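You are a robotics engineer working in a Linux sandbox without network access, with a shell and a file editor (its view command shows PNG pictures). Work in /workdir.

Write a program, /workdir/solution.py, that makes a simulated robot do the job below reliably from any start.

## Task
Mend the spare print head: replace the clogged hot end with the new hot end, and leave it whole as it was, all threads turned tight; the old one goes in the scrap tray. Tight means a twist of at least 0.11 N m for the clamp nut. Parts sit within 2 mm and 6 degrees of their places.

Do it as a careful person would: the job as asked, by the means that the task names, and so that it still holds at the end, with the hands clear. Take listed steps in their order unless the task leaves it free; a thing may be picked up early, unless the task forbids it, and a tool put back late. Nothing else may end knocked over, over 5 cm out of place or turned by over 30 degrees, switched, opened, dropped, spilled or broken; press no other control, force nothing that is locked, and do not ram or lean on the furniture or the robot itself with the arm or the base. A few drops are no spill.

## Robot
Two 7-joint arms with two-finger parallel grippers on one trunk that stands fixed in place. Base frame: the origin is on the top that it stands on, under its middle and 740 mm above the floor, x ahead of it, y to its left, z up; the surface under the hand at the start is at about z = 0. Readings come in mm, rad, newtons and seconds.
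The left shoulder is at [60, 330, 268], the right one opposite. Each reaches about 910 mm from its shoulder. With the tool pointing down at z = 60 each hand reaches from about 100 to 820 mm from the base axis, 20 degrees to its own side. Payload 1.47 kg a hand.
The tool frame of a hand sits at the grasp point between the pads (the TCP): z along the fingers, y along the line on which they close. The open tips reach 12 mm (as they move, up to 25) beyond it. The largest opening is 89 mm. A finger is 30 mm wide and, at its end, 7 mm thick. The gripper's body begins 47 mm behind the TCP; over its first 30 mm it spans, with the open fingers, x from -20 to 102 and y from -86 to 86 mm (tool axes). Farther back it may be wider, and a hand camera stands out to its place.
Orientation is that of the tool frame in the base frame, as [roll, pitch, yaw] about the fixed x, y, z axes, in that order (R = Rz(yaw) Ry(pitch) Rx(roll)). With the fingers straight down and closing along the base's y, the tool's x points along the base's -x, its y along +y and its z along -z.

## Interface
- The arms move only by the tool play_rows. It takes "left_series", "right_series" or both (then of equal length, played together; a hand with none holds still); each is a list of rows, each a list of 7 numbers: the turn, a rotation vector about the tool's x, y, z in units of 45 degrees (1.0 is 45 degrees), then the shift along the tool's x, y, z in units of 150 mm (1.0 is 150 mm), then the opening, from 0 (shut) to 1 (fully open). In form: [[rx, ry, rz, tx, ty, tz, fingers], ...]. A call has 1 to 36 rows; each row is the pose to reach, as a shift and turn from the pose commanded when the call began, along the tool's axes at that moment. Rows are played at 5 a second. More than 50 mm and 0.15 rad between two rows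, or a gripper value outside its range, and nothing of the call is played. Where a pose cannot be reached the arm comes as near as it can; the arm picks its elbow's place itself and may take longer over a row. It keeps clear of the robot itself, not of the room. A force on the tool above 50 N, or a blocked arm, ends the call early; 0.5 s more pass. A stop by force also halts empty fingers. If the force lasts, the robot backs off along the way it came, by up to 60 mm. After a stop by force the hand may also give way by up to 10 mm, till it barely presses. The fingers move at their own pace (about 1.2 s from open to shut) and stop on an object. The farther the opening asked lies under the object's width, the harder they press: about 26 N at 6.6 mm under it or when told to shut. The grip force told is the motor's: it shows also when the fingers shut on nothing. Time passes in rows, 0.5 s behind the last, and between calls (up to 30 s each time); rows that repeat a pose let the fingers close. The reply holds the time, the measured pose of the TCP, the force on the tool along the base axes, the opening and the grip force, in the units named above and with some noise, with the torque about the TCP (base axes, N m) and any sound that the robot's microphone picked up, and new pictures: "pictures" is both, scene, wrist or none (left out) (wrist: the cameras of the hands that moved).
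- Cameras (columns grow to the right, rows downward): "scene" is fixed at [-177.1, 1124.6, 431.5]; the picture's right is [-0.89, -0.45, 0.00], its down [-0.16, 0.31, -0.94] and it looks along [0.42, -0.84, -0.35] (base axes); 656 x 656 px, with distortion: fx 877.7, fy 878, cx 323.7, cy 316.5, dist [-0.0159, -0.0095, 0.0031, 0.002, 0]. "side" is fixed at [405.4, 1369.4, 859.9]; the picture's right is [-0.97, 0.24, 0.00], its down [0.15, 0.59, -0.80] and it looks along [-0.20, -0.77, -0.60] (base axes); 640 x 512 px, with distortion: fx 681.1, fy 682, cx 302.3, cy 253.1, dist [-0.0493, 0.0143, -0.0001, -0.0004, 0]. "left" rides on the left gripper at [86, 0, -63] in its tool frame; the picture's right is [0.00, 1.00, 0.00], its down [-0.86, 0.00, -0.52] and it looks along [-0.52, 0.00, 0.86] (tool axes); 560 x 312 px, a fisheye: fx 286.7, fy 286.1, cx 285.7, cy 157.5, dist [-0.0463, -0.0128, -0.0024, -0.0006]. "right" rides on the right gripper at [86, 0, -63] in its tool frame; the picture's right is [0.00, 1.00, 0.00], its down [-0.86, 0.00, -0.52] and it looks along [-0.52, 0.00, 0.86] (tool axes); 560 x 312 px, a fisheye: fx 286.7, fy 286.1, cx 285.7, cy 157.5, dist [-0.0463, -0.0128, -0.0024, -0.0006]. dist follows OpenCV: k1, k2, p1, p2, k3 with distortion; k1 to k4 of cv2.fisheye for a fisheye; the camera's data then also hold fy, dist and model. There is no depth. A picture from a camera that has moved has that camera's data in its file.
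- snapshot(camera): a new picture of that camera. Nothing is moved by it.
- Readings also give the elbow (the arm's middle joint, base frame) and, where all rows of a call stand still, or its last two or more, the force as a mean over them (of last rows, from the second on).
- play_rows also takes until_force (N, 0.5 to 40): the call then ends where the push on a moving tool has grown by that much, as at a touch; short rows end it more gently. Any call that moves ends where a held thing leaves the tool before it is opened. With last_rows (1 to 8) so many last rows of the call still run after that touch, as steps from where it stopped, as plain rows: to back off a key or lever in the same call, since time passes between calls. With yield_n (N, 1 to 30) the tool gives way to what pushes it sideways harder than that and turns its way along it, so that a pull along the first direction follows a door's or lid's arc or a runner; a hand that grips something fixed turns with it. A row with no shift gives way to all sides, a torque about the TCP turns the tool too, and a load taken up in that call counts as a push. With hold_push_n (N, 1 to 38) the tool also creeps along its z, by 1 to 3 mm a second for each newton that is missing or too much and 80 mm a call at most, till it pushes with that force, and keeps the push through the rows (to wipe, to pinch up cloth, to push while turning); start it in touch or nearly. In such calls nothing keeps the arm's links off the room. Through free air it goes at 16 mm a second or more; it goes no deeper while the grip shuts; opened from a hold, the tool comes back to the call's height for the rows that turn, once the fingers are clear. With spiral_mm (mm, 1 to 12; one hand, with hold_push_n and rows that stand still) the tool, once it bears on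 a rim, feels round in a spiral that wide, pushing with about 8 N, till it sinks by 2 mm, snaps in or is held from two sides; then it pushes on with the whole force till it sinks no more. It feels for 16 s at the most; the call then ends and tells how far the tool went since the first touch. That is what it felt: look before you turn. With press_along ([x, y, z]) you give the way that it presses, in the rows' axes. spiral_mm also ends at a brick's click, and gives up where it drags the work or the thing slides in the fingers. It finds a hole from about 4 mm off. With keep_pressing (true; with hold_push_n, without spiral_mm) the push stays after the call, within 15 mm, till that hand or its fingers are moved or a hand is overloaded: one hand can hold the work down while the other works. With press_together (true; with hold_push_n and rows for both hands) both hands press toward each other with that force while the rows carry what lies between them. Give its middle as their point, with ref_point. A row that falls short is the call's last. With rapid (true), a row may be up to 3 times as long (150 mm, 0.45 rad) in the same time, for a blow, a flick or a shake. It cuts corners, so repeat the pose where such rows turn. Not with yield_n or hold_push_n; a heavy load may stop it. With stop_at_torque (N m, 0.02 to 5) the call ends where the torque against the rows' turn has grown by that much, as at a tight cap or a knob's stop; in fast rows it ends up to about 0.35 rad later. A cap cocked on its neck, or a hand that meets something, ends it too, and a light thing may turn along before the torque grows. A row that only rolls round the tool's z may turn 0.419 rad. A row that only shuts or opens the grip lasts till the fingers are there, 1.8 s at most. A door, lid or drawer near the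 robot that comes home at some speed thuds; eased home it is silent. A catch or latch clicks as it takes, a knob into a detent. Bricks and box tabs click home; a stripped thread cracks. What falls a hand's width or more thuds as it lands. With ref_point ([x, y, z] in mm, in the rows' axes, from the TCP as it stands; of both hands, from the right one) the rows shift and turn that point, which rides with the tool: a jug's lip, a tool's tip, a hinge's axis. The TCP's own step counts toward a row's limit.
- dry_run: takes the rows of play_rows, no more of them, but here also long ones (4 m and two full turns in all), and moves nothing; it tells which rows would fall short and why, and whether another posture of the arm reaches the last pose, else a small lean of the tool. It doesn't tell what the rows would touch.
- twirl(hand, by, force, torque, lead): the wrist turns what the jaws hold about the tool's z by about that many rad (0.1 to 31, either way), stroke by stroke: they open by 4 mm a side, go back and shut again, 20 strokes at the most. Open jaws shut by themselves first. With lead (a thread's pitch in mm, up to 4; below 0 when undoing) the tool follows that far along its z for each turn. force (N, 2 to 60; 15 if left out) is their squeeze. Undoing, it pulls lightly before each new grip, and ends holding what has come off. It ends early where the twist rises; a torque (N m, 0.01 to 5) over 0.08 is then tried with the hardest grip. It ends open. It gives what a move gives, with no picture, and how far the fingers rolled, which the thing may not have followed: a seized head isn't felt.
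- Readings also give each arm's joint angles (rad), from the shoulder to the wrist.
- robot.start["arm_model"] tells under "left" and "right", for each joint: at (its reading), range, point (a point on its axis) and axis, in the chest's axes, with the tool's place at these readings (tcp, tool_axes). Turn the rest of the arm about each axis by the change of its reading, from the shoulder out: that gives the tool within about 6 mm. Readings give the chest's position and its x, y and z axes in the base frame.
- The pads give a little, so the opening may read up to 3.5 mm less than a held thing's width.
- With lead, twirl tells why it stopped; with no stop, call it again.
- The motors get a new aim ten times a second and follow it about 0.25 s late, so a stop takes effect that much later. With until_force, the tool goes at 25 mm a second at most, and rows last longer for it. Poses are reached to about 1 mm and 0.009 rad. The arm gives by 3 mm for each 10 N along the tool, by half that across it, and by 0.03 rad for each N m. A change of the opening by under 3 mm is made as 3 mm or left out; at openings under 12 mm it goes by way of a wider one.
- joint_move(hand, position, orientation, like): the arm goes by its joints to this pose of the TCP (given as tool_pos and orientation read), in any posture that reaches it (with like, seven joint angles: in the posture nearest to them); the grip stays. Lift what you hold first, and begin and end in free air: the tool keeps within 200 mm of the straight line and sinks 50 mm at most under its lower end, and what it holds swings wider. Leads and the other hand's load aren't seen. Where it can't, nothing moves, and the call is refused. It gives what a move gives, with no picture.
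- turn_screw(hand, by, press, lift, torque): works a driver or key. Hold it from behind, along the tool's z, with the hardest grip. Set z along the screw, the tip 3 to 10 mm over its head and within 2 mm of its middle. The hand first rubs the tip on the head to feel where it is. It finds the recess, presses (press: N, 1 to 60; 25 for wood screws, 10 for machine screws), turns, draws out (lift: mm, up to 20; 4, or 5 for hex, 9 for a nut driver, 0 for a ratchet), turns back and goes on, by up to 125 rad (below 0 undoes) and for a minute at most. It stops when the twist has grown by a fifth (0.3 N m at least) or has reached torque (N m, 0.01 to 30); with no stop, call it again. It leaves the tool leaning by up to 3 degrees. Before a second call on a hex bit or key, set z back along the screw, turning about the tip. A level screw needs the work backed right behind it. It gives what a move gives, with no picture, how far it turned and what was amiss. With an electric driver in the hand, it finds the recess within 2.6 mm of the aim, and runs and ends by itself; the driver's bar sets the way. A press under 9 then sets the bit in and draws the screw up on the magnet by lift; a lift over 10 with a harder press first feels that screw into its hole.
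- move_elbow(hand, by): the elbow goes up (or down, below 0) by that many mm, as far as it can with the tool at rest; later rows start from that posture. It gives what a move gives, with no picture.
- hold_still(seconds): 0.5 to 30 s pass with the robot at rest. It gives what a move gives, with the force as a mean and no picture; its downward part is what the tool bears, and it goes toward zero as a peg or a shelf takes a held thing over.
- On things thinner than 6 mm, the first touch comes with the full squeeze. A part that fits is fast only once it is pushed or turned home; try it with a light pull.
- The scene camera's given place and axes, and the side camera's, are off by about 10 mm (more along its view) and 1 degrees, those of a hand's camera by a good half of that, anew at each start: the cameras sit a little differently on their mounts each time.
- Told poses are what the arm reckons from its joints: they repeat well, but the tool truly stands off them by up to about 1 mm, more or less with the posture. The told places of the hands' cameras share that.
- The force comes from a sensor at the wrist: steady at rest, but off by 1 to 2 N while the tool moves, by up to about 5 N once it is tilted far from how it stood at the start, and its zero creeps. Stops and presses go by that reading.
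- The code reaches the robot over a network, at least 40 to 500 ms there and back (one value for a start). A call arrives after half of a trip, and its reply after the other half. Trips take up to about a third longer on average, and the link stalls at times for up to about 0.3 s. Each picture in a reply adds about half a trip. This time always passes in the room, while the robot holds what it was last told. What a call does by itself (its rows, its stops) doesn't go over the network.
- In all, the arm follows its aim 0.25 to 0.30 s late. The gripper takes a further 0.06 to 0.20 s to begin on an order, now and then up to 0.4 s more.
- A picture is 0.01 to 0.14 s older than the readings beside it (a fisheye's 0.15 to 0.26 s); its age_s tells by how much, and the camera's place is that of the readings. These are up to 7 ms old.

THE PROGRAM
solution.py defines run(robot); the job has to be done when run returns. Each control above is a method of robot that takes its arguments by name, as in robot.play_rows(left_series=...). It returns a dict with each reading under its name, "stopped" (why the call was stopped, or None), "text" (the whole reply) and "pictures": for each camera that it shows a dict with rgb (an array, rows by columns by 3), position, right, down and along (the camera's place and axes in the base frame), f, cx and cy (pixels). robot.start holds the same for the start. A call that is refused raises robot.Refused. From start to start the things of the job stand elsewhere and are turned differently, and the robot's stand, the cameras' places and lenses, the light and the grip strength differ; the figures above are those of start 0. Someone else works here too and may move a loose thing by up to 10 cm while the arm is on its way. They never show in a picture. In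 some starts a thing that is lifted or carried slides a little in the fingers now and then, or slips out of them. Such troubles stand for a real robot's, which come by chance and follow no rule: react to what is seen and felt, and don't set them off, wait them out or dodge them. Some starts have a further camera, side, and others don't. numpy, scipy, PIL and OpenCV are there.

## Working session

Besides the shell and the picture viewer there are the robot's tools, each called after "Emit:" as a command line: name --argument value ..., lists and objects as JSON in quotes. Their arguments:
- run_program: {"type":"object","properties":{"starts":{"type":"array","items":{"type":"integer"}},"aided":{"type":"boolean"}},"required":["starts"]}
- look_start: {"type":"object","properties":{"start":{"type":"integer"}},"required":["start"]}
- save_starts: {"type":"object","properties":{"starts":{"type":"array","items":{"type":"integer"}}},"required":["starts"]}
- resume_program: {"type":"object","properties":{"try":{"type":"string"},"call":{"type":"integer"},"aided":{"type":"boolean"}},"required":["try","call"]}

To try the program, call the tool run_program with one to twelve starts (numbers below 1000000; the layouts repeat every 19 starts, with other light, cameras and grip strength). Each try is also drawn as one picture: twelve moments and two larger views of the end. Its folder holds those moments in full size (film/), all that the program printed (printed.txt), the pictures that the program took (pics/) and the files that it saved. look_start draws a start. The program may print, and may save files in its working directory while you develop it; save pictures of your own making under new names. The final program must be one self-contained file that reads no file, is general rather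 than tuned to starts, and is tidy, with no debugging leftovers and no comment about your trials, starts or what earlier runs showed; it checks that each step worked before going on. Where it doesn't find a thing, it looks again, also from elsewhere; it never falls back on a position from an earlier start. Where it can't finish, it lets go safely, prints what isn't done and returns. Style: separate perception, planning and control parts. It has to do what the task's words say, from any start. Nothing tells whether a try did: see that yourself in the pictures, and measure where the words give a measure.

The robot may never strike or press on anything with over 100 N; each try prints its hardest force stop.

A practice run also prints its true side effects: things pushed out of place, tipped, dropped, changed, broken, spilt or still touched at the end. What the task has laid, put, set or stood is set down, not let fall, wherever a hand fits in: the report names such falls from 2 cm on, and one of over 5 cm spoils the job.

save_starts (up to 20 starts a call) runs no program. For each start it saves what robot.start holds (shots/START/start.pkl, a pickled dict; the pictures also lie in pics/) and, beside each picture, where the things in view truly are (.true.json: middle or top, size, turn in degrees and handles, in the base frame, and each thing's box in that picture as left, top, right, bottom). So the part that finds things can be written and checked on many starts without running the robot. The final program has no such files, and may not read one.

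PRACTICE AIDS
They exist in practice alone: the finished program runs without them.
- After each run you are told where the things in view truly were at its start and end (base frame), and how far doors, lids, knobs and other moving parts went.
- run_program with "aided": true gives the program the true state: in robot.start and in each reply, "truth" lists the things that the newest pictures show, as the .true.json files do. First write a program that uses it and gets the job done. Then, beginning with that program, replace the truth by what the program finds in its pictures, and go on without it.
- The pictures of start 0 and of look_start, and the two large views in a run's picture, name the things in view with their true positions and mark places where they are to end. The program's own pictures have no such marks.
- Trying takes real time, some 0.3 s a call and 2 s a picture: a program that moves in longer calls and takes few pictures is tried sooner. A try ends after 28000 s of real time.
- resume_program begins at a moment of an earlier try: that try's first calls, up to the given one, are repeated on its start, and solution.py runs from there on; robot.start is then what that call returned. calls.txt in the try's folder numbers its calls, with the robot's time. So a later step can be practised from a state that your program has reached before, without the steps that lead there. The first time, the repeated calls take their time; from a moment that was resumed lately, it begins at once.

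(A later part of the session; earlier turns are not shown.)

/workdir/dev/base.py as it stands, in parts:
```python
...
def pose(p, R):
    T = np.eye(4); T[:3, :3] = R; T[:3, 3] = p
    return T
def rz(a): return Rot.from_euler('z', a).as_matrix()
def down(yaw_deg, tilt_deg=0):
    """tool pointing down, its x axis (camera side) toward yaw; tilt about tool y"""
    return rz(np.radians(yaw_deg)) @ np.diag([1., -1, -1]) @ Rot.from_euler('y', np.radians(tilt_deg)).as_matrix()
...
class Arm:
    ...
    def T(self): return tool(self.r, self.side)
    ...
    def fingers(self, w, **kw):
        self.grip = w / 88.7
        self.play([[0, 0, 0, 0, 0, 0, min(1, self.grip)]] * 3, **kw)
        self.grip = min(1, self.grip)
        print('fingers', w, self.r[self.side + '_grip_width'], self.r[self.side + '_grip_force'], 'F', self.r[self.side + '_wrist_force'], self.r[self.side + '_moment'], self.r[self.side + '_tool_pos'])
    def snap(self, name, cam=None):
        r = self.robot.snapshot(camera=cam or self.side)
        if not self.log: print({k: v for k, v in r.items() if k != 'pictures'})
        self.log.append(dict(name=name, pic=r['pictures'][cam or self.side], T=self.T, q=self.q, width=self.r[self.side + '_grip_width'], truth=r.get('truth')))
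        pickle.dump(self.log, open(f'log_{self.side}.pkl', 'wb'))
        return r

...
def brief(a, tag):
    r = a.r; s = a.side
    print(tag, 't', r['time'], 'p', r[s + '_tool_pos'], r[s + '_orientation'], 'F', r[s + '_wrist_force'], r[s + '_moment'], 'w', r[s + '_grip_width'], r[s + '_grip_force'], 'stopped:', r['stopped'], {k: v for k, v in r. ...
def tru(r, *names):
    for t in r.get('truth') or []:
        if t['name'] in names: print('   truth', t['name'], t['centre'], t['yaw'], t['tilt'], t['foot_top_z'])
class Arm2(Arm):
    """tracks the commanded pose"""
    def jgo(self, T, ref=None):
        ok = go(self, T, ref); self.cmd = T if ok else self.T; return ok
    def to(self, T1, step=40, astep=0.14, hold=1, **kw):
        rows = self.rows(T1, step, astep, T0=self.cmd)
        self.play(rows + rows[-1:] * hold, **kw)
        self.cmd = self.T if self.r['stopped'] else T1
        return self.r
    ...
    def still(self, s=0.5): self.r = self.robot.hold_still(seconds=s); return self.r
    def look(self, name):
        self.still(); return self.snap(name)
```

View /workdir/v/a.jpg

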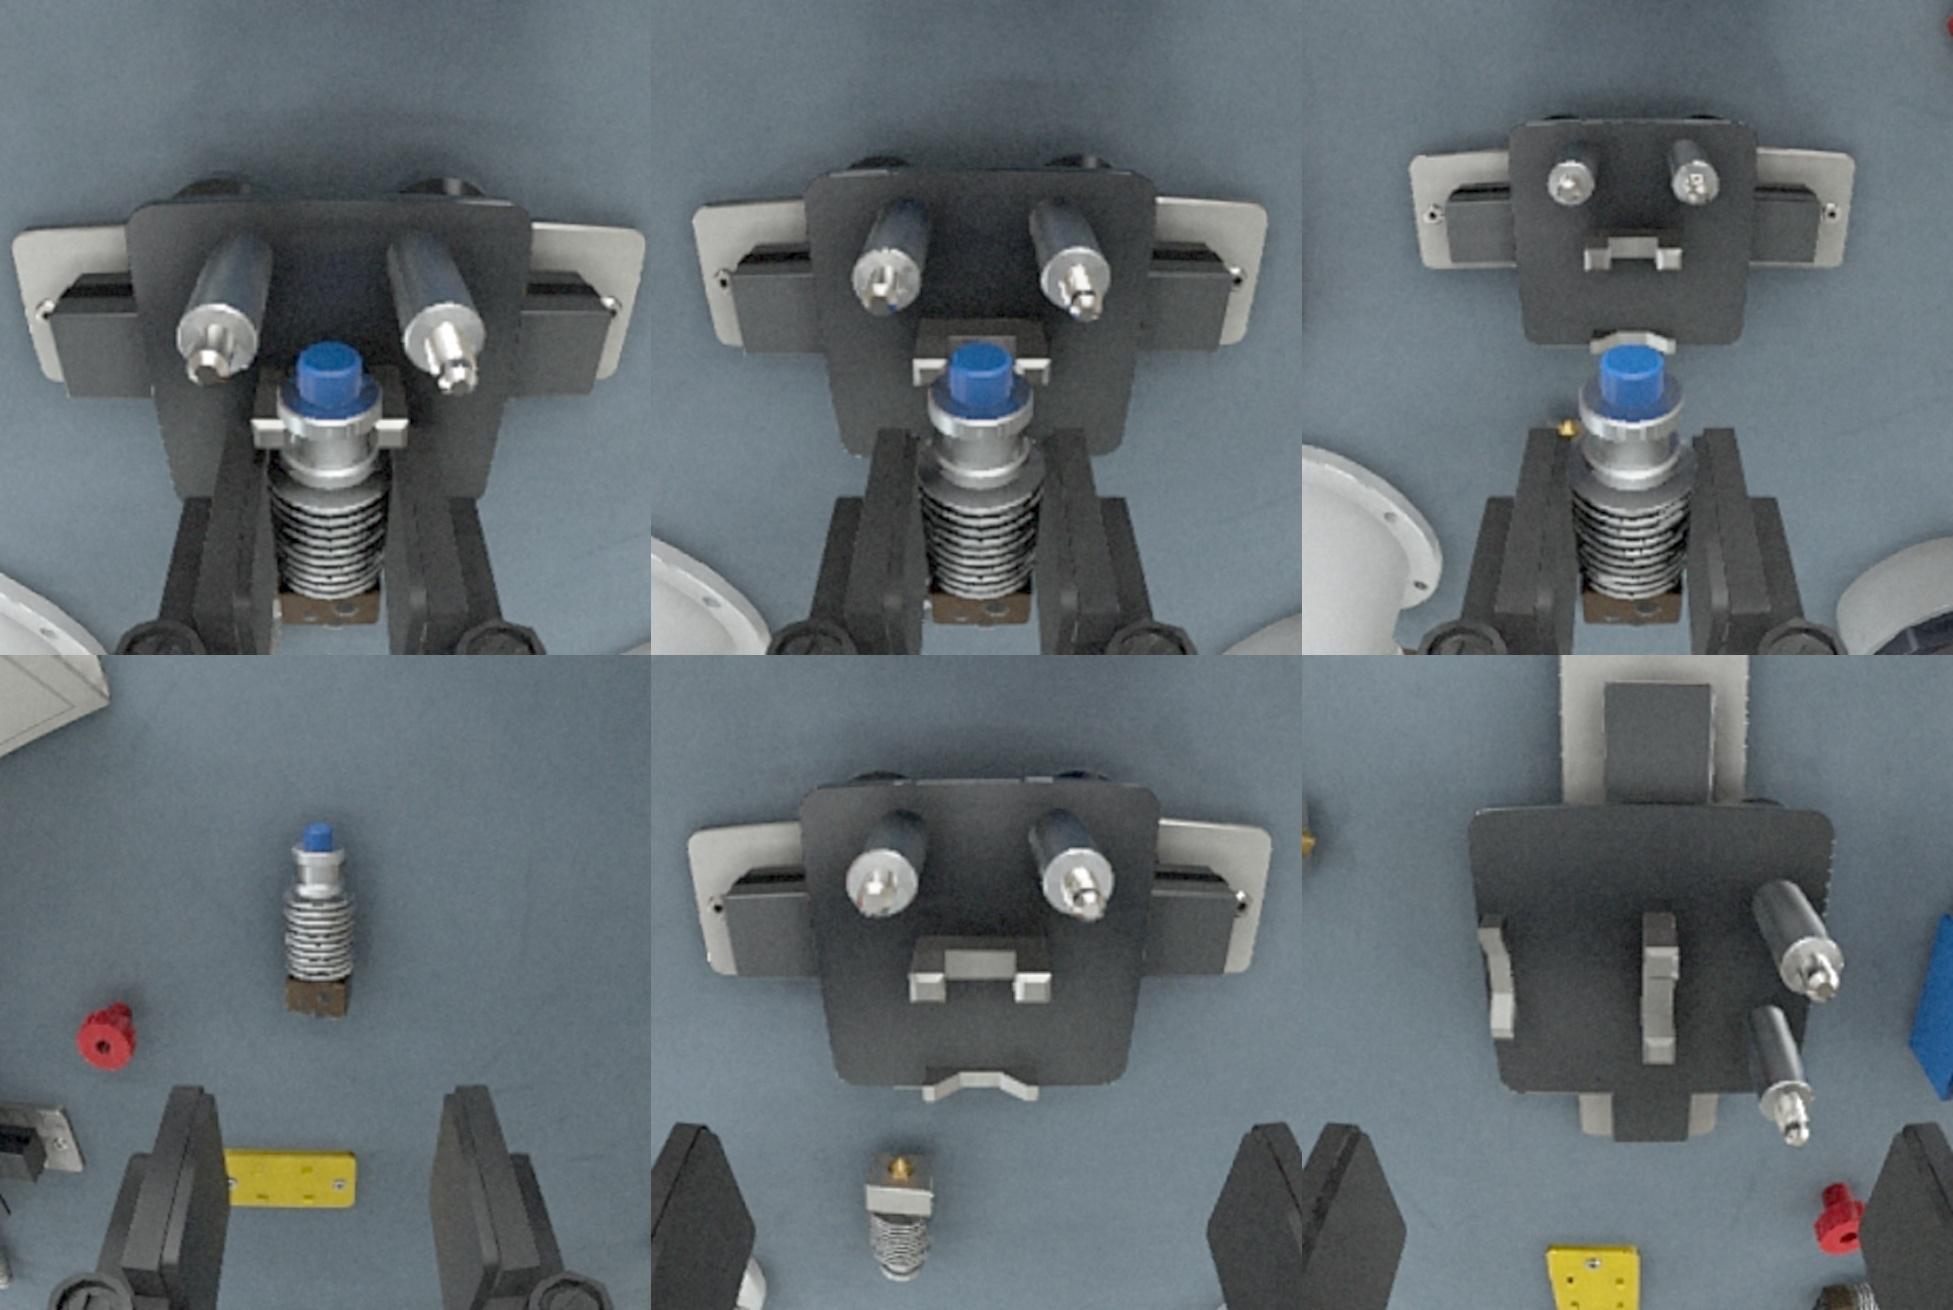

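View /workdir/v/b.jpg

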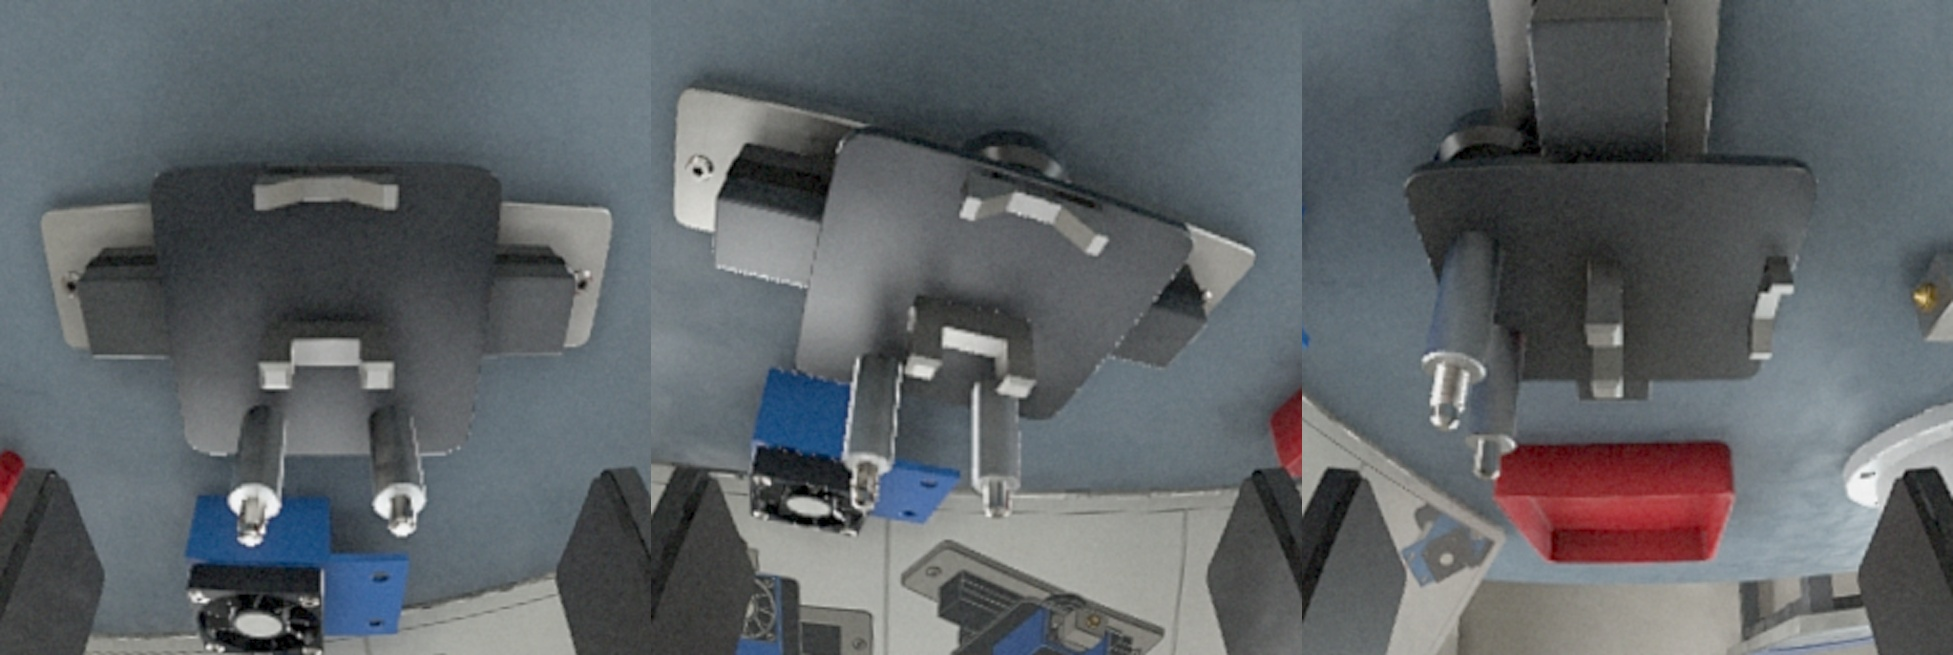

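```bash
cd /workdir/dev && tail -1 ../runs/007_start9/calls.txt && cat > e7.py <<'E'
def run(robot):
    a = Arm2(robot, 'right'); a.grip = 1
    a.jgo(pose([300, 120, 170], down(180)))
    a.jgo(pose([330.6, 149.7, 120], down(90))); a.fingers(60)
    a.to(pose([330.6, 149.7, 37], down(90))); a.fingers(40)
    a.to(pose([330.6, 149.7, 130], down(90)))
    a.jgo(pose([216.3, 170, 130], down(0))); tru(a.look('sh'), 'fan shroud')
    for dx, dy in ((.6, 0), (-.6, 0), (1.2, 0), (-1.2, 0), (2, 0), (-2, 0), (0, 1), (0, 2), (0, 0)):
        a.jgo(pose([216.3 + dx, 170 + dy, 85], down(0)), a.q)
        a.to(pose([216.3 + dx, 170 + dy, 62], down(0)), step=1, until_force=3); a.still()
        print(dx, dy, a.r['right_tool_pos'], a.r['right_wrist_force'], a.r['right_moment'])
        tru(a.snap('in'), 'fan shroud')
        if dx or dy: a.to(pose([216.3 + dx, 170 + dy, 86], down(0)), step=4)
    a.fingers(60); a.to(pose([216.3, 170, 130], down(0))); tru(a.look('sh'), 'fan shroud')
    a.jgo(pose([299.8, 60, 110], down(0))); a.fingers(36)
    a.to(pose([299.8, 60, 38], down(0))); a.fingers(15); a.to(pose([299.8, 60, 130], down(0)))
    a.jgo(pose([253, 156, 130], down(0))); tru(a.look('nut'), 'clamp nut')
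    for dx, dy in ((.6, 0), (-.6, 0), (1.2, 0), (-1.2, 0), (2, 0), (-2, 0), (0, 1), (0, 2), (0, 0)):
        a.jgo(pose([253 + dx, 156 + dy, 112], down(0)), a.q)
        a.to(pose([253 + dx, 156 + dy, 92], down(0)), step=1, until_force=3); a.still()
        print(dx, dy, a.r['right_tool_pos'], a.r['right_wrist_force'], a.r['right_moment'])
        tru(a.snap('in'), 'clamp nut')
        if dx or dy: a.to(pose([253 + dx, 156 + dy, 113], down(0)), step=4)
    z = a.T[2, 3] - 0.5
    for i in range(30):
        z -= 0.2
        a.to(pose([253, 156, z], down(-90)), astep=0.2, stop_at_torque=0.06); brief(a, f'stroke {i}'); tru(a.r, 'clamp nut')
        if a.r['stopped']: break
        a.fingers(28)
        if i % 4 == 0: tru(a.snap('n'), 'clamp nut')
        a.to(pose([253, 156, z], down(0)), astep=0.4)
        a.fingers(15)
    tru(a.look('n'), 'clamp nut'); brief(a, 'still')
    for i in range(30):
        a.to(a.cmd @ pose([0, 0, 0], rz(0.04))); a.still(); brief(a, f'more {i}')
    tru(a.look('n'), 'clamp nut')
E
cat kin.py base.py e7.py > ../solution.py
```

```text
254 526.5 s joint_move
```

Emit:
resume_program --try "007_start9" --call 254 --aided true

```text
start 9: the program ran to its end; ended at 968 s after 283 calls; force stops 0; side effects: ph nut is still touched; picture: runs/008_start9/film.png
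truly, at the start (base frame, mm): new hot end middle [117.0, 197.0, 11.0], turned 85.0 degrees; fan shroud middle [228.0, 170.0, 50.0], turned -90.0 degrees; clamp nut middle [253.0, 156.0, 70.0], turned -90.0 degrees; clogged hot end middle [209.0, 170.0, 44.0], turned -90.0 degrees; scrap top [230.0, 370.0, 4.0], turned -87.0 degrees; leaflet middle [453.0, 274.0, 133.0], turned -75.0 degrees; scrap tray middle [230.0, 370.0, 13.0], turned -87.0 degrees; ball bearing middle [290.0, -214.0, 16.0], turned -90.0 degrees
truly, at the end (base frame, mm): new hot end middle [117.0, 197.0, 11.0], turned 85.0 degrees; fan shroud middle [228.0, 170.0, 50.0], turned -90.0 degrees; clamp nut middle [253.0, 156.0, 70.0], turned 176.0 degrees; clogged hot end middle [339.0, -25.0, 11.0], turned -90.0 degrees; scrap top [230.0, 370.0, 4.0], turned -87.0 degrees; leaflet middle [453.0, 274.0, 133.0], turned -75.0 degrees; scrap tray middle [230.0, 370.0, 13.0], turned -87.0 degrees; ball bearing middle [290.0, -214.0, 16.0], turned -90.0 degrees; ball bearing middle [289.0, -248.0, 15.0], turned 0.0 degrees
 0.003, -1.714] F [0.7, 0.7, 0.5] [-0.07, 0.11, -0.01] w 20.9 16.8 stopped: None {}
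more 12 t 927.2 p [253.1, 156.7, 101.3] [-3.142, 0.004, -1.756] F [0.7, 0.4, 0.5] [-0.04, 0.08, 0.01] w 20.9 16.2 stopped: None {}
more 13 t 929.5 p [253.1, 156.7, 101.3] [-3.141, 0.003, -1.798] F [0.7, 0.6, 0.4] [-0.07, 0.03, 0.05] w 20.9 16.9 stopped: None {}
more 14 t 931.8 p [253.1, 156.7, 101.3] [3.141, 0.004, -1.838] F [0.7, 0.4, 0.3] [-0.04, 0.08, 0.06] w 20.9 16.7 stopped: None {}
more 15 t 934.1 p [253.2, 156.7, 101.3] [-3.141, 0.004, -1.878] F [0.4, 0.1, 0.6] [-0.03, 0.1, 0.05] w 20.9 16.8 stopped: None {}
more 16 t 936.4 p [253.2, 156.7, 101.3] [-3.141, 0.003, -1.916] F [0.7, 0.5, 0.4] [-0.04, 0.1, 0.03] w 21.1 16.7 stopped: None {}
more 17 t 938.7 p [253.1, 156.5, 101.2] [3.142, 0.002, -1.958] F [0.6, 0.8, 0.2] [-0.06, 0.03, 0.08] w 21.1 16.9 stopped: None {}
more 18 t 941.0 p [253.1, 156.3, 101.2] [3.14, 0.002, -1.999] F [0.3, 0.5, 0.3] [-0.09, 0.02, 0.07] w 21.1 16.2 stopped: None {}
more 19 t 943.3 p [253.1, 156.1, 101.2] [3.138, 0.001, -2.038] F [0.4, 0.6, 0.4] [-0.06, 0.1, 0.02] w 21.1 16.1 stopped: None {}
more 20 t 945.6 p [253.2, 155.9, 101.3] [3.136, 0.001, -2.074] F [0.2, -0.7, 0.6] [-0.08, 0.11, 0.02] w 21.1 16.7 stopped: None {}
more 21 t 947.9 p [253.2, 155.9, 101.3] [3.136, 0.002, -2.113] F [0.3, -0.3, 0.6] [-0.04, 0.13, 0.03] w 21.1 16.3 stopped: None {}
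more 22 t 950.2 p [253.1, 155.8, 101.3] [3.135, 0.002, -2.155] F [-0.2, -0.5, 1.1] [-0.07, 0.02, -0.01] w 20.9 16.4 stopped: None {}
more 23 t 952.5 p [253.1, 155.7, 101.3] [3.135, 0.002, -2.199] F [0.5, 0.3, 0.4] [-0.06, 0.07, 0.02] w 20.9 16.8 stopped: None {}
more 24 t 954.8 p [253.0, 155.6, 101.3] [3.135, 0.0, -2.234] F [-0.1, -0.3, 0.4] [-0.07, 0.07, 0.04] w 20.9 16.2 stopped: None {}
more 25 t 957.1 p [252.9, 155.5, 101.3] [3.136, -0.004, -2.279] F [-0.5, -1.8, 1.0] [-0.15, 0.07, 0.07] w 20.9 16.1 stopped: None {}
more 26 t 959.4 p [252.9, 155.9, 101.2] [-3.14, -0.002, -2.32] F [-0.2, -3.4, 1.0] [-0.16, 0.13, -0.01] w 21.1 16.1 stopped: None {}
more 27 t 961.7 p [253.0, 155.9, 101.3] [3.142, -0.001, -2.357] F [0.5, 0.1, 0.4] [-0.05, 0.09, 0.05] w 21.1 16.0 stopped: None {}
more 28 t 964.0 p [252.9, 155.7, 101.3] [3.14, -0.002, -2.398] F [-0.3, -0.3, 0.6] [-0.05, 0.11, 0.05] w 21.1 16.5 stopped: None {}
more 29 t 966.3 p [252.8, 155.6, 101.3] [3.138, -0.003, -2.433] F [-0.2, 0.1, 0.5] [-0.07, 0.1, 0.05] w 21.1 16.2 stopped: None {}
   truth clamp nut [253.0, 156.0, 70.0] 176.0 0 [59.0, 81.0]
```

```bash
cd /workdir; grep -v '^{' runs/008_start9/printed.txt | grep -v '^jm' | grep -v '^fingers 28' | cut -c1-200
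```

```text
fingers 60 60.5 0.1 F [0.7, 0.0, 0.0] [0.01, 0.11, 0.0] [330.9, 149.5, 120.1]
fingers 40 43.9 18.3 F [0.5, 0.2, 0.2] [-0.07, 0.09, 0.01] [330.1, 149.2, 36.8]
   truth fan shroud [227.0, 170.0, 112.0] -90.0 0 [94.0, 131.0]
0.6 0 [217.1, 170.2, 68.0] [0.5, 0.1, 0.4] [-0.04, 0.08, 0.0]
   truth fan shroud [228.0, 170.0, 50.0] -90.0 0 [31.0, 69.0]
-0.6 0 [215.8, 170.3, 73.4] [2.3, 0.0, 0.5] [-0.02, 0.04, 0.02]
   truth fan shroud [227.0, 170.0, 56.0] -90.0 0 [37.0, 75.0]
1.2 0 [217.4, 170.2, 73.0] [-0.2, -0.3, -0.2] [-0.01, 0.1, -0.02]
   truth fan shroud [229.0, 170.0, 55.0] -90.0 0 [36.0, 74.0]
-1.2 0 [215.0, 170.4, 76.6] [1.1, 0.3, 0.7] [-0.02, 0.04, 0.02]
   truth fan shroud [226.0, 171.0, 59.0] -90.0 0 [40.0, 78.0]
2 0 [217.9, 170.4, 75.9] [-0.3, -0.3, 0.4] [-0.02, 0.07, -0.02]
   truth fan shroud [229.0, 170.0, 58.0] -90.0 0 [39.0, 77.0]
-2 0 [214.9, 170.1, 76.4] [3.1, -0.1, 1.3] [-0.02, 0.02, 0.02]
   truth fan shroud [226.0, 170.0, 59.0] -90.0 0 [39.0, 78.0]
0 1 [216.5, 171.0, 75.5] [0.6, -0.9, 0.5] [-0.01, 0.07, -0.03]
   truth fan shroud [228.0, 171.0, 58.0] -90.0 0 [39.0, 77.0]
0 2 [216.8, 171.7, 76.4] [0.6, -0.9, 0.5] [-0.02, 0.06, -0.02]
   truth fan shroud [228.0, 172.0, 59.0] -90.0 0 [40.0, 78.0]
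0 0 [216.6, 170.3, 67.6] [0.7, -0.2, 0.3] [-0.01, 0.11, -0.01]
   truth fan shroud [228.0, 170.0, 50.0] -90.0 0 [31.0, 69.0]
fingers 60 60.5 0.1 F [0.7, 0.0, 0.2] [0.0, 0.11, 0.0] [216.6, 170.4, 67.5]
   truth fan shroud [228.0, 170.0, 50.0] -90.0 0 [31.0, 69.0]
fingers 36 36.5 0.1 F [0.6, 0.0, 0.2] [-0.01, 0.09, 0.0] [300.0, 59.5, 110.1]
fingers 15 20.9 16.6 F [0.8, 0.0, 0.5] [-0.01, 0.13, 0.0] [299.7, 60.1, 38.0]
   truth clamp nut [254.0, 155.0, 103.0] 172.0 0 [92.0, 114.0]
0.6 0 [253.1, 155.9, 102.4] [0.6, -0.2, 0.5] [0.0, 0.1, 0.01]
   truth clamp nut [253.0, 156.0, 75.0] 172.0 0 [64.0, 86.0]
-0.6 0 [252.8, 155.7, 103.5] [0.6, 0.1, 0.5] [-0.02, 0.08, 0.0]
   truth clamp nut [253.0, 156.0, 75.0] 170.0 0 [64.0, 86.0]
1.2 0 [253.9, 155.8, 103.6] [-0.8, -1.1, 1.7] [-0.06, 0.14, -0.01]
   truth clamp nut [253.0, 156.0, 75.0] 170.0 0 [64.0, 86.0]
-1.2 0 [251.9, 155.9, 103.8] [0.8, 0.3, 0.5] [0.02, 0.12, -0.02]
   truth clamp nut [253.0, 156.0, 75.0] 168.0 0 [64.0, 86.0]
2 0 [255.0, 156.5, 106.0] [0.6, 0.0, 0.4] [-0.01, 0.09, 0.01]
   truth clamp nut [256.0, 157.0, 77.0] 168.0 0 [66.0, 88.0]
-2 0 [251.5, 155.8, 104.4] [3.3, 0.0, 0.0] [0.02, 0.08, -0.02]
   truth clamp nut [253.0, 156.0, 75.0] 169.0 0 [64.0, 86.0]
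0 1 [253.3, 155.9, 104.8] [0.7, -2.5, -0.7] [-0.11, 0.14, 0.02]
   truth clamp nut [253.0, 156.0, 75.0] 170.0 0 [64.0, 86.0]
0 2 [253.8, 155.9, 104.4] [1.4, -3.4, -0.2] [-0.03, 0.13, -0.01]
   truth clamp nut [253.0, 156.0, 75.0] 170.0 0 [64.0, 86.0]
0 0 [253.1, 155.8, 107.1] [0.7, 0.0, 0.4] [-0.05, 0.1, 0.0]
   truth clamp nut [253.0, 156.0, 75.0] 170.0 0 [64.0, 86.0]
stroke 0 t 700.1 p [253.1, 155.8, 106.9] [3.14, -0.004, -1.571] F [0.7, -0.3, 0.1] [-0.02, 0.11, -0.02] w 20.9 16.4 stopped: None {}
   truth clamp nut [253.0, 156.0, 75.0] 80.0 0 [64.0, 86.0]
   truth clamp nut [253.0, 156.0, 75.0] 80.0 0 [64.0, 86.0]
fingers 15 20.9 16.4 F [0.7, -0.4, 0.3] [-0.05, 0.1, -0.02] [253.3, 156.0, 106.5]
stroke 1 t 708.8 p [253.0, 155.8, 106.2] [3.138, -0.005, -1.574] F [-0.1, -2.9, 1.2] [-0.09, 0.1, 0.0] w 20.9 16.2 stopped: None {}
   truth clamp nut [253.0, 156.0, 74.0] -10.0 0 [63.0, 85.0]
fingers 15 20.9 16.7 F [0.1, -2.9, 1.3] [-0.04, 0.13, -0.02] [252.7, 156.0, 105.9]
stroke 2 t 716.8 p [253.1, 156.2, 105.7] [3.14, 0.002, -1.574] F [0.8, 0.1, 0.4] [-0.02, 0.11, 0.0] w 20.9 16.7 stopped: None {}
   truth clamp nut [253.0, 156.0, 74.0] -99.0 0 [63.0, 85.0]
fingers 15 20.9 16.1 F [0.6, -0.1, 0.4] [0.01, 0.12, 0.01] [253.2, 155.9, 105.8]
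stroke 3 t 725.0 p [253.1, 155.8, 105.6] [3.14, -0.002, -1.579] F [0.0, -2.5, 1.1] [-0.07, 0.06, -0.01] w 20.9 16.6 stopped: None {}
   truth clamp nut [253.0, 156.0, 74.0] 171.0 0 [63.0, 85.0]
fingers 15 20.9 16.3 F [-0.1, -2.8, 1.5] [-0.06, 0.11, -0.02] [253.0, 156.0, 105.9]
stroke 4 t 733.7 p [253.1, 156.1, 105.7] [3.141, 0.0, -1.573] F [0.7, 0.2, 0.6] [-0.03, 0.1, -0.01] w 20.9 16.3 stopped: None {}
   truth clamp nut [253.0, 156.0, 74.0] 81.0 0 [63.0, 85.0]
   truth clamp nut [253.0, 156.0, 74.0] 81.0 0 [63.0, 85.0]
fingers 15 20.9 16.3 F [0.0, -2.8, 1.6] [-0.05, 0.09, -0.02] [252.8, 156.0, 105.7]
stroke 5 t 742.9 p [253.2, 156.1, 105.5] [-3.141, 0.002, -1.572] F [0.6, 0.3, 0.5] [-0.03, 0.09, -0.03] w 20.9 16.5 stopped: None {}
   truth clamp nut [253.0, 156.0, 74.0] -9.0 0 [63.0, 85.0]
fingers 15 20.9 16.5 F [0.2, -2.7, 1.5] [-0.06, 0.11, -0.02] [252.5, 155.9, 105.5]
stroke 6 t 752.2 p [252.9, 156.2, 105.3] [-3.14, 0.002, -1.573] F [0.6, 0.2, 0.6] [-0.03, 0.09, -0.02] w 20.9 16.4 stopped: None {}
   truth clamp nut [253.0, 156.0, 73.0] -98.0 0 [62.0, 84.0]
fingers 15 20.9 16.1 F [0.6, -0.1, 0.5] [0.0, 0.09, 0.02] [253.0, 155.8, 105.2]
stroke 7 t 759.7 p [253.0, 155.8, 105.0] [3.136, -0.003, -1.574] F [0.0, -2.8, 1.5] [-0.07, 0.17, 0.01] w 20.9 16.4 stopped: None {}
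   truth clamp nut [253.0, 156.0, 73.0] 172.0 0 [62.0, 84.0]
fingers 15 20.9 16.7 F [0.1, -2.8, 1.5] [-0.06, 0.11, 0.01] [252.7, 155.8, 104.5]
stroke 8 t 767.4 p [252.8, 155.8, 104.3] [-3.14, 0.002, -1.574] F [1.3, 1.0, 0.6] [-0.01, 0.15, 0.01] w 20.9 16.4 stopped: None {}
   truth clamp nut [253.0, 156.0, 73.0] 82.0 0 [62.0, 84.0]
   truth clamp nut [253.0, 156.0, 73.0] 82.0 0 [62.0, 84.0]
fingers 15 20.9 16.4 F [0.8, 0.3, 0.5] [-0.09, 0.13, 0.01] [253.1, 155.8, 104.8]
stroke 9 t 776.0 p [252.9, 155.5, 104.4] [3.141, 0.0, -1.578] F [-0.2, -3.4, 2.1] [-0.12, 0.18, 0.02] w 20.9 16.5 stopped: None {}
   truth clamp nut [253.0, 156.0, 73.0] -9.0 0 [62.0, 84.0]
fingers 15 20.9 16.7 F [0.6, -0.1, 0.6] [-0.04, 0.09, 0.01] [253.0, 156.0, 104.4]
stroke 10 t 783.7 p [253.1, 156.1, 104.2] [3.14, -0.005, -1.572] F [0.2, -2.7, 1.5] [-0.12, 0.1, 0.0] w 20.9 16.1 stopped: None {}
   truth clamp nut [253.0, 156.0, 73.0] -98.0 0 [62.0, 84.0]
fingers 15 20.9 16.4 F [0.5, 0.0, 0.3] [-0.02, 0.08, 0.02] [252.9, 156.0, 104.9]
stroke 11 t 791.9 p [253.1, 156.1, 104.7] [-3.142, 0.002, -1.573] F [0.8, 0.5, 0.4] [-0.09, 0.1, -0.01] w 20.9 16.6 stopped: None {}
   truth clamp nut [253.0, 156.0, 72.0] 171.0 0 [61.0, 83.0]
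fingers 15 20.9 16.3 F [-0.1, -2.4, 1.5] [-0.05, 0.08, 0.0] [252.7, 156.1, 104.5]
stroke 12 t 800.5 p [253.0, 156.3, 104.3] [-3.14, 0.0, -1.573] F [0.8, 0.0, 0.5] [-0.02, 0.08, 0.0] w 20.9 16.4 stopped: None {}
   truth clamp nut [253.0, 156.0, 72.0] 81.0 0 [61.0, 83.0]
   truth clamp nut [253.0, 156.0, 72.0] 81.0 0 [61.0, 83.0]
fingers 15 20.9 16.1 F [0.1, -2.7, 1.6] [-0.07, 0.1, -0.01] [252.7, 156.1, 104.3]
stroke 13 t 809.8 p [253.0, 156.3, 104.1] [3.141, -0.002, -1.572] F [0.4, 0.3, 0.5] [-0.04, 0.07, -0.02] w 20.9 16.3 stopped: None {}
   truth clamp nut [253.0, 156.0, 72.0] -9.0 0 [61.0, 83.0]
fingers 15 20.9 16.5 F [0.1, -3.1, 1.7] [-0.07, 0.11, 0.01] [252.9, 156.1, 104.0]
stroke 14 t 818.3 p [252.9, 156.0, 103.5] [-3.14, -0.003, -1.569] F [0.6, 0.0, 0.4] [-0.04, 0.07, -0.02] w 20.9 16.5 stopped: None {}
   truth clamp nut [253.0, 156.0, 72.0] -98.0 0 [61.0, 83.0]
fingers 15 20.9 16.0 F [0.6, 0.4, 0.6] [-0.13, 0.09, 0.0] [253.0, 155.8, 103.3]
stroke 15 t 826.2 p [253.1, 155.8, 103.1] [3.136, -0.005, -1.576] F [0.0, -2.4, 1.3] [-0.11, 0.14, 0.01] w 20.9 16.5 stopped: None {}
   truth clamp nut [253.0, 156.0, 72.0] 172.0 0 [61.0, 83.0]
fingers 15 20.9 16.6 F [0.6, 0.2, 0.5] [-0.08, 0.08, 0.01] [253.3, 155.8, 102.8]
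stroke 16 t 834.6 p [253.1, 155.6, 102.6] [3.14, -0.002, -1.574] F [0.4, -2.4, 0.5] [-0.09, 0.09, 0.01] w 20.9 15.9 stopped: None {}
   truth clamp nut [253.0, 156.0, 71.0] 82.0 0 [60.0, 82.0]
   truth clamp nut [253.0, 156.0, 71.0] 81.0 0 [60.0, 82.0]
fingers 15 20.9 16.3 F [0.3, -2.9, 1.7] [-0.07, 0.12, -0.01] [252.5, 155.8, 103.1]
stroke 17 t 843.9 p [252.9, 156.1, 102.9] [-3.138, 0.0, -1.574] F [0.2, 0.2, 0.4] [-0.02, 0.03, -0.02] w 20.9 15.8 stopped: None {}
   truth clamp nut [253.0, 156.0, 71.0] -9.0 0 [60.0, 82.0]
fingers 15 20.9 16.9 F [0.0, -2.9, 1.7] [-0.08, 0.08, -0.01] [252.8, 155.9, 102.7]
stroke 18 t 852.6 p [252.8, 156.0, 102.5] [-3.141, -0.005, -1.576] F [-0.2, -2.8, 1.4] [-0.08, 0.11, 0.0] w 20.9 16.9 stopped: None {}
   truth clamp nut [253.0, 156.0, 71.0] -99.0 0 [60.0, 82.0]
fingers 15 20.9 16.3 F [0.5, 0.2, 0.6] [-0.08, 0.08, -0.01] [253.0, 155.9, 102.3]
stroke 19 t 862.5 p [253.0, 155.7, 102.2] [3.138, 0.0, -1.58] F [-0.6, -2.9, 1.6] [-0.13, 0.07, 0.01] w 20.9 17.1 stopped: None {}
   truth clamp nut [253.0, 156.0, 71.0] 171.0 0 [60.0, 82.0]
fingers 15 20.9 16.0 F [0.7, -0.1, 0.5] [-0.1, 0.1, 0.0] [253.0, 155.9, 102.5]
stroke 20 t 870.5 p [253.1, 156.0, 102.3] [3.141, -0.002, -1.576] F [0.3, 0.2, 0.5] [-0.05, 0.09, -0.02] w 20.9 16.4 stopped: None {}
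   truth clamp nut [253.0, 156.0, 71.0] 81.0 0 [60.0, 82.0]
   truth clamp nut [253.0, 156.0, 71.0] 81.0 0 [60.0, 82.0]
fingers 15 20.9 16.3 F [0.0, -2.7, 1.5] [-0.08, 0.1, 0.01] [252.7, 156.2, 102.1]
stroke 21 t 878.8 p [253.0, 156.4, 101.9] [-3.14, -0.003, -1.571] F [0.3, 0.2, 0.2] [-0.04, 0.08, -0.01] w 20.9 16.1 stopped: None {}
   truth clamp nut [253.0, 156.0, 70.0] -9.0 0 [59.0, 81.0]
fingers 15 20.9 16.5 F [1.0, 0.7, 0.2] [-0.03, 0.09, -0.01] [253.0, 155.8, 101.8]
stroke 22 t 887.6 p [253.0, 155.7, 101.6] [3.136, -0.005, -1.574] F [-0.2, -2.2, 0.4] [-0.12, 0.1, -0.01] w 20.9 16.8 stopped: None {}
   truth clamp nut [253.0, 156.0, 70.0] -99.0 0 [59.0, 81.0]
fingers 15 20.9 15.7 F [-0.3, -3.1, 1.5] [-0.08, 0.08, -0.01] [252.7, 156.0, 101.5]
stroke 23 t 895.8 p [253.0, 156.3, 101.4] [3.14, 0.002, -1.239] F [0.7, 0.2, 0.3] [-0.03, 0.07, -0.05] w 20.9 16.3 stopped: stopped in row 7 (right hand): the torque grew by the amount asked; the comm
   truth clamp nut [253.0, 156.0, 70.0] -170.0 0 [59.0, 81.0]
   truth clamp nut [253.0, 156.0, 70.0] -170.0 0 [59.0, 81.0]
still t 897.0 p [253.0, 156.3, 101.4] [3.14, 0.002, -1.237] F [0.6, 0.2, 0.8] [-0.09, 0.11, -0.03] w 20.9 15.9 stopped: None {}
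more 0 t 899.5 p [253.0, 156.3, 101.4] [-3.142, 0.002, -1.276] F [0.4, 0.3, 0.4] [-0.07, 0.01, 0.02] w 20.9 16.2 stopped: None {}
more 1 t 901.9 p [253.0, 156.3, 101.4] [3.14, 0.001, -1.316] F [0.8, 0.3, 0.7] [-0.07, 0.11, 0.03] w 20.9 16.6 stopped: None {}
more 2 t 904.2 p [253.0, 156.3, 101.4] [-3.142, 0.002, -1.356] F [0.5, 0.3, 0.4] [-0.02, 0.07, 0.04] w 20.9 17.2 stopped: None {}
more 3 t 906.5 p [253.0, 156.3, 101.4] [3.14, 0.002, -1.398] F [0.4, 0.6, 0.3] [-0.07, 0.02, 0.08] w 20.9 16.3 stopped: None {}
more 4 t 908.8 p [253.0, 156.3, 101.4] [3.14, 0.002, -1.438] F [0.4, 0.2, 0.5] [-0.04, 0.1, 0.05] w 20.9 16.5 stopped: None {}
more 5 t 911.1 p [253.0, 156.5, 101.4] [3.14, 0.002, -1.478] F [0.6, 0.5, 0.3] [-0.05, 0.02, 0.08] w 21.1 15.9 stopped: None {}
more 6 t 913.4 p [252.9, 156.6, 101.3] [3.14, 0.003, -1.518] F [0.7, 0.6, 0.4] [-0.04, 0.08, 0.04] w 21.1 15.9 stopped: None {}
more 7 t 915.7 p [252.9, 156.5, 101.3] [-3.141, 0.003, -1.559] F [0.5, 0.2, 0.6] [-0.05, 0.04, 0.05] w 21.1 15.5 stopped: None {}
more 8 t 918.0 p [253.0, 156.6, 101.3] [-3.141, 0.003, -1.598] F [0.5, 0.0, 0.5] [-0.04, 0.11, 0.03] w 21.1 15.9 stopped: None {}
more 9 t 920.3 p [253.0, 156.6, 101.3] [3.141, 0.003, -1.64] F [0.3, 0.2, 0.6] [-0.06, 0.08, 0.03] w 21.1 15.8 stopped: None {}
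more 10 t 922.6 p [253.0, 156.6, 101.3] [3.141, 0.004, -1.674] F [0.5, 0.4, 0.5] [-0.06, 0.1, 0.02] w 21.1 15.9 stopped: None {}
more 11 t 924.9 p [253.0, 156.7, 101.3] [-3.141, 0.003, -1.714] F [0.7, 0.7, 0.5] [-0.07, 0.11, -0.01] w 20.9 16.8 stopped: None {}
more 12 t 927.2 p [253.1, 156.7, 101.3] [-3.142, 0.004, -1.756] F [0.7, 0.4, 0.5] [-0.04, 0.08, 0.01] w 20.9 16.2 stopped: None {}
more 13 t 929.5 p [253.1, 156.7, 101.3] [-3.141, 0.003, -1.798] F [0.7, 0.6, 0.4] [-0.07, 0.03, 0.05] w 20.9 16.9 stopped: None {}
more 14 t 931.8 p [253.1, 156.7, 101.3] [3.141, 0.004, -1.838] F [0.7, 0.4, 0.3] [-0.04, 0.08, 0.06] w 20.9 16.7 stopped: None {}
more 15 t 934.1 p [253.2, 156.7, 101.3] [-3.141, 0.004, -1.878] F [0.4, 0.1, 0.6] [-0.03, 0.1, 0.05] w 20.9 16.8 stopped: None {}
more 16 t 936.4 p [253.2, 156.7, 101.3] [-3.141, 0.003, -1.916] F [0.7, 0.5, 0.4] [-0.04, 0.1, 0.03] w 21.1 16.7 stopped: None {}
more 17 t 938.7 p [253.1, 156.5, 101.2] [3.142, 0.002, -1.958] F [0.6, 0.8, 0.2] [-0.06, 0.03, 0.08] w 21.1 16.9 stopped: None {}
more 18 t 941.0 p [253.1, 156.3, 101.2] [3.14, 0.002, -1.999] F [0.3, 0.5, 0.3] [-0.09, 0.02, 0.07] w 21.1 16.2 stopped: None {}
more 19 t 943.3 p [253.1, 156.1, 101.2] [3.138, 0.001, -2.038] F [0.4, 0.6, 0.4] [-0.06, 0.1, 0.02] w 21.1 16.1 stopped: None {}
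more 20 t 945.6 p [253.2, 155.9, 101.3] [3.136, 0.001, -2.074] F [0.2, -0.7, 0.6] [-0.08, 0.11, 0.02] w 21.1 16.7 stopped: None {}
more 21 t 947.9 p [253.2, 155.9, 101.3] [3.136, 0.002, -2.113] F [0.3, -0.3, 0.6] [-0.04, 0.13, 0.03] w 21.1 16.3 stopped: None {}
more 22 t 950.2 p [253.1, 155.8, 101.3] [3.135, 0.002, -2.155] F [-0.2, -0.5, 1.1] [-0.07, 0.02, -0.01] w 20.9 16.4 stopped: None {}
more 23 t 952.5 p [253.1, 155.7, 101.3] [3.135, 0.002, -2.199] F [0.5, 0.3, 0.4] [-0.06, 0.07, 0.02] w 20.9 16.8 stopped: None {}
more 24 t 954.8 p [253.0, 155.6, 101.3] [3.135, 0.0, -2.234] F [-0.1, -0.3, 0.4] [-0.07, 0.07, 0.04] w 20.9 16.2 stopped: None {}
more 25 t 957.1 p [252.9, 155.5, 101.3] [3.136, -0.004, -2.279] F [-0.5, -1.8, 1.0] [-0.15, 0.07, 0.07] w 20.9 16.1 stopped: None {}
more 26 t 959.4 p [252.9, 155.9, 101.2] [-3.14, -0.002, -2.32] F [-0.2, -3.4, 1.0] [-0.16, 0.13, -0.01] w 21.1 16.1 stopped: None {}
more 27 t 961.7 p [253.0, 155.9, 101.3] [3.142, -0.001, -2.357] F [0.5, 0.1, 0.4] [-0.05, 0.09, 0.05] w 21.1 16.0 stopped: None {}
more 28 t 964.0 p [252.9, 155.7, 101.3] [3.14, -0.002, -2.398] F [-0.3, -0.3, 0.6] [-0.05, 0.11, 0.05] w 21.1 16.5 stopped: None {}
more 29 t 966.3 p [252.8, 155.6, 101.3] [3.138, -0.003, -2.433] F [-0.2, 0.1, 0.5] [-0.07, 0.1, 0.05] w 21.1 16.2 stopped: None {}
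   truth clamp nut [253.0, 156.0, 70.0] 176.0 0 [59.0, 81.0]
```

```bash
cd /workdir/dev && grep -n " 89[5-7]\.[0-9] s" ../runs/008_start9/calls.txt && cat > e8.py <<'E'
def mz(a, n=6):
    v = [a.still()[a.side + '_moment'][2] for _ in range(n)]
    return '%.3f +- %.3f' % (np.mean(v), np.std(v))
def yawof(r): return [t['yaw'] for t in r['truth'] if t['name'] == 'clamp nut']
def run(robot):
    a = Arm2(robot, 'right'); a.grip = 15 / 88.7; a.cmd = a.T
    a.fingers(30); print('free', mz(a))
    a.to(pose([253, 156, 96.5], down(0)), astep=.3); print('free', mz(a))
    a.fingers(0); print('shut', mz(a), yawof(a.snap('n')))
    for i in range(10):
        a.to(a.cmd @ pose([0, 0, 0], rz(0.06))); print(i, mz(a, 4), a.r['right_grip_width'], a.r['right_grip_force'], yawof(a.r), a.r['stopped'])
    a.fingers(30); a.to(pose([253, 156, 96.5], down(0)), astep=.3)
    for tq in (0.15, 0.25, 0.4):
        a.r = robot.twirl(hand='right', by=1.0, lead=0.8, force=40, torque=tq); brief(a, 'twirl'); print(yawof(a.snap('n')))
E
cat kin.py base.py e8.py > ../solution.py
```

```text
473:473 895.8 s play_rows
474:474 897.0 s hold_still
475:475 897.1 s snapshot
```

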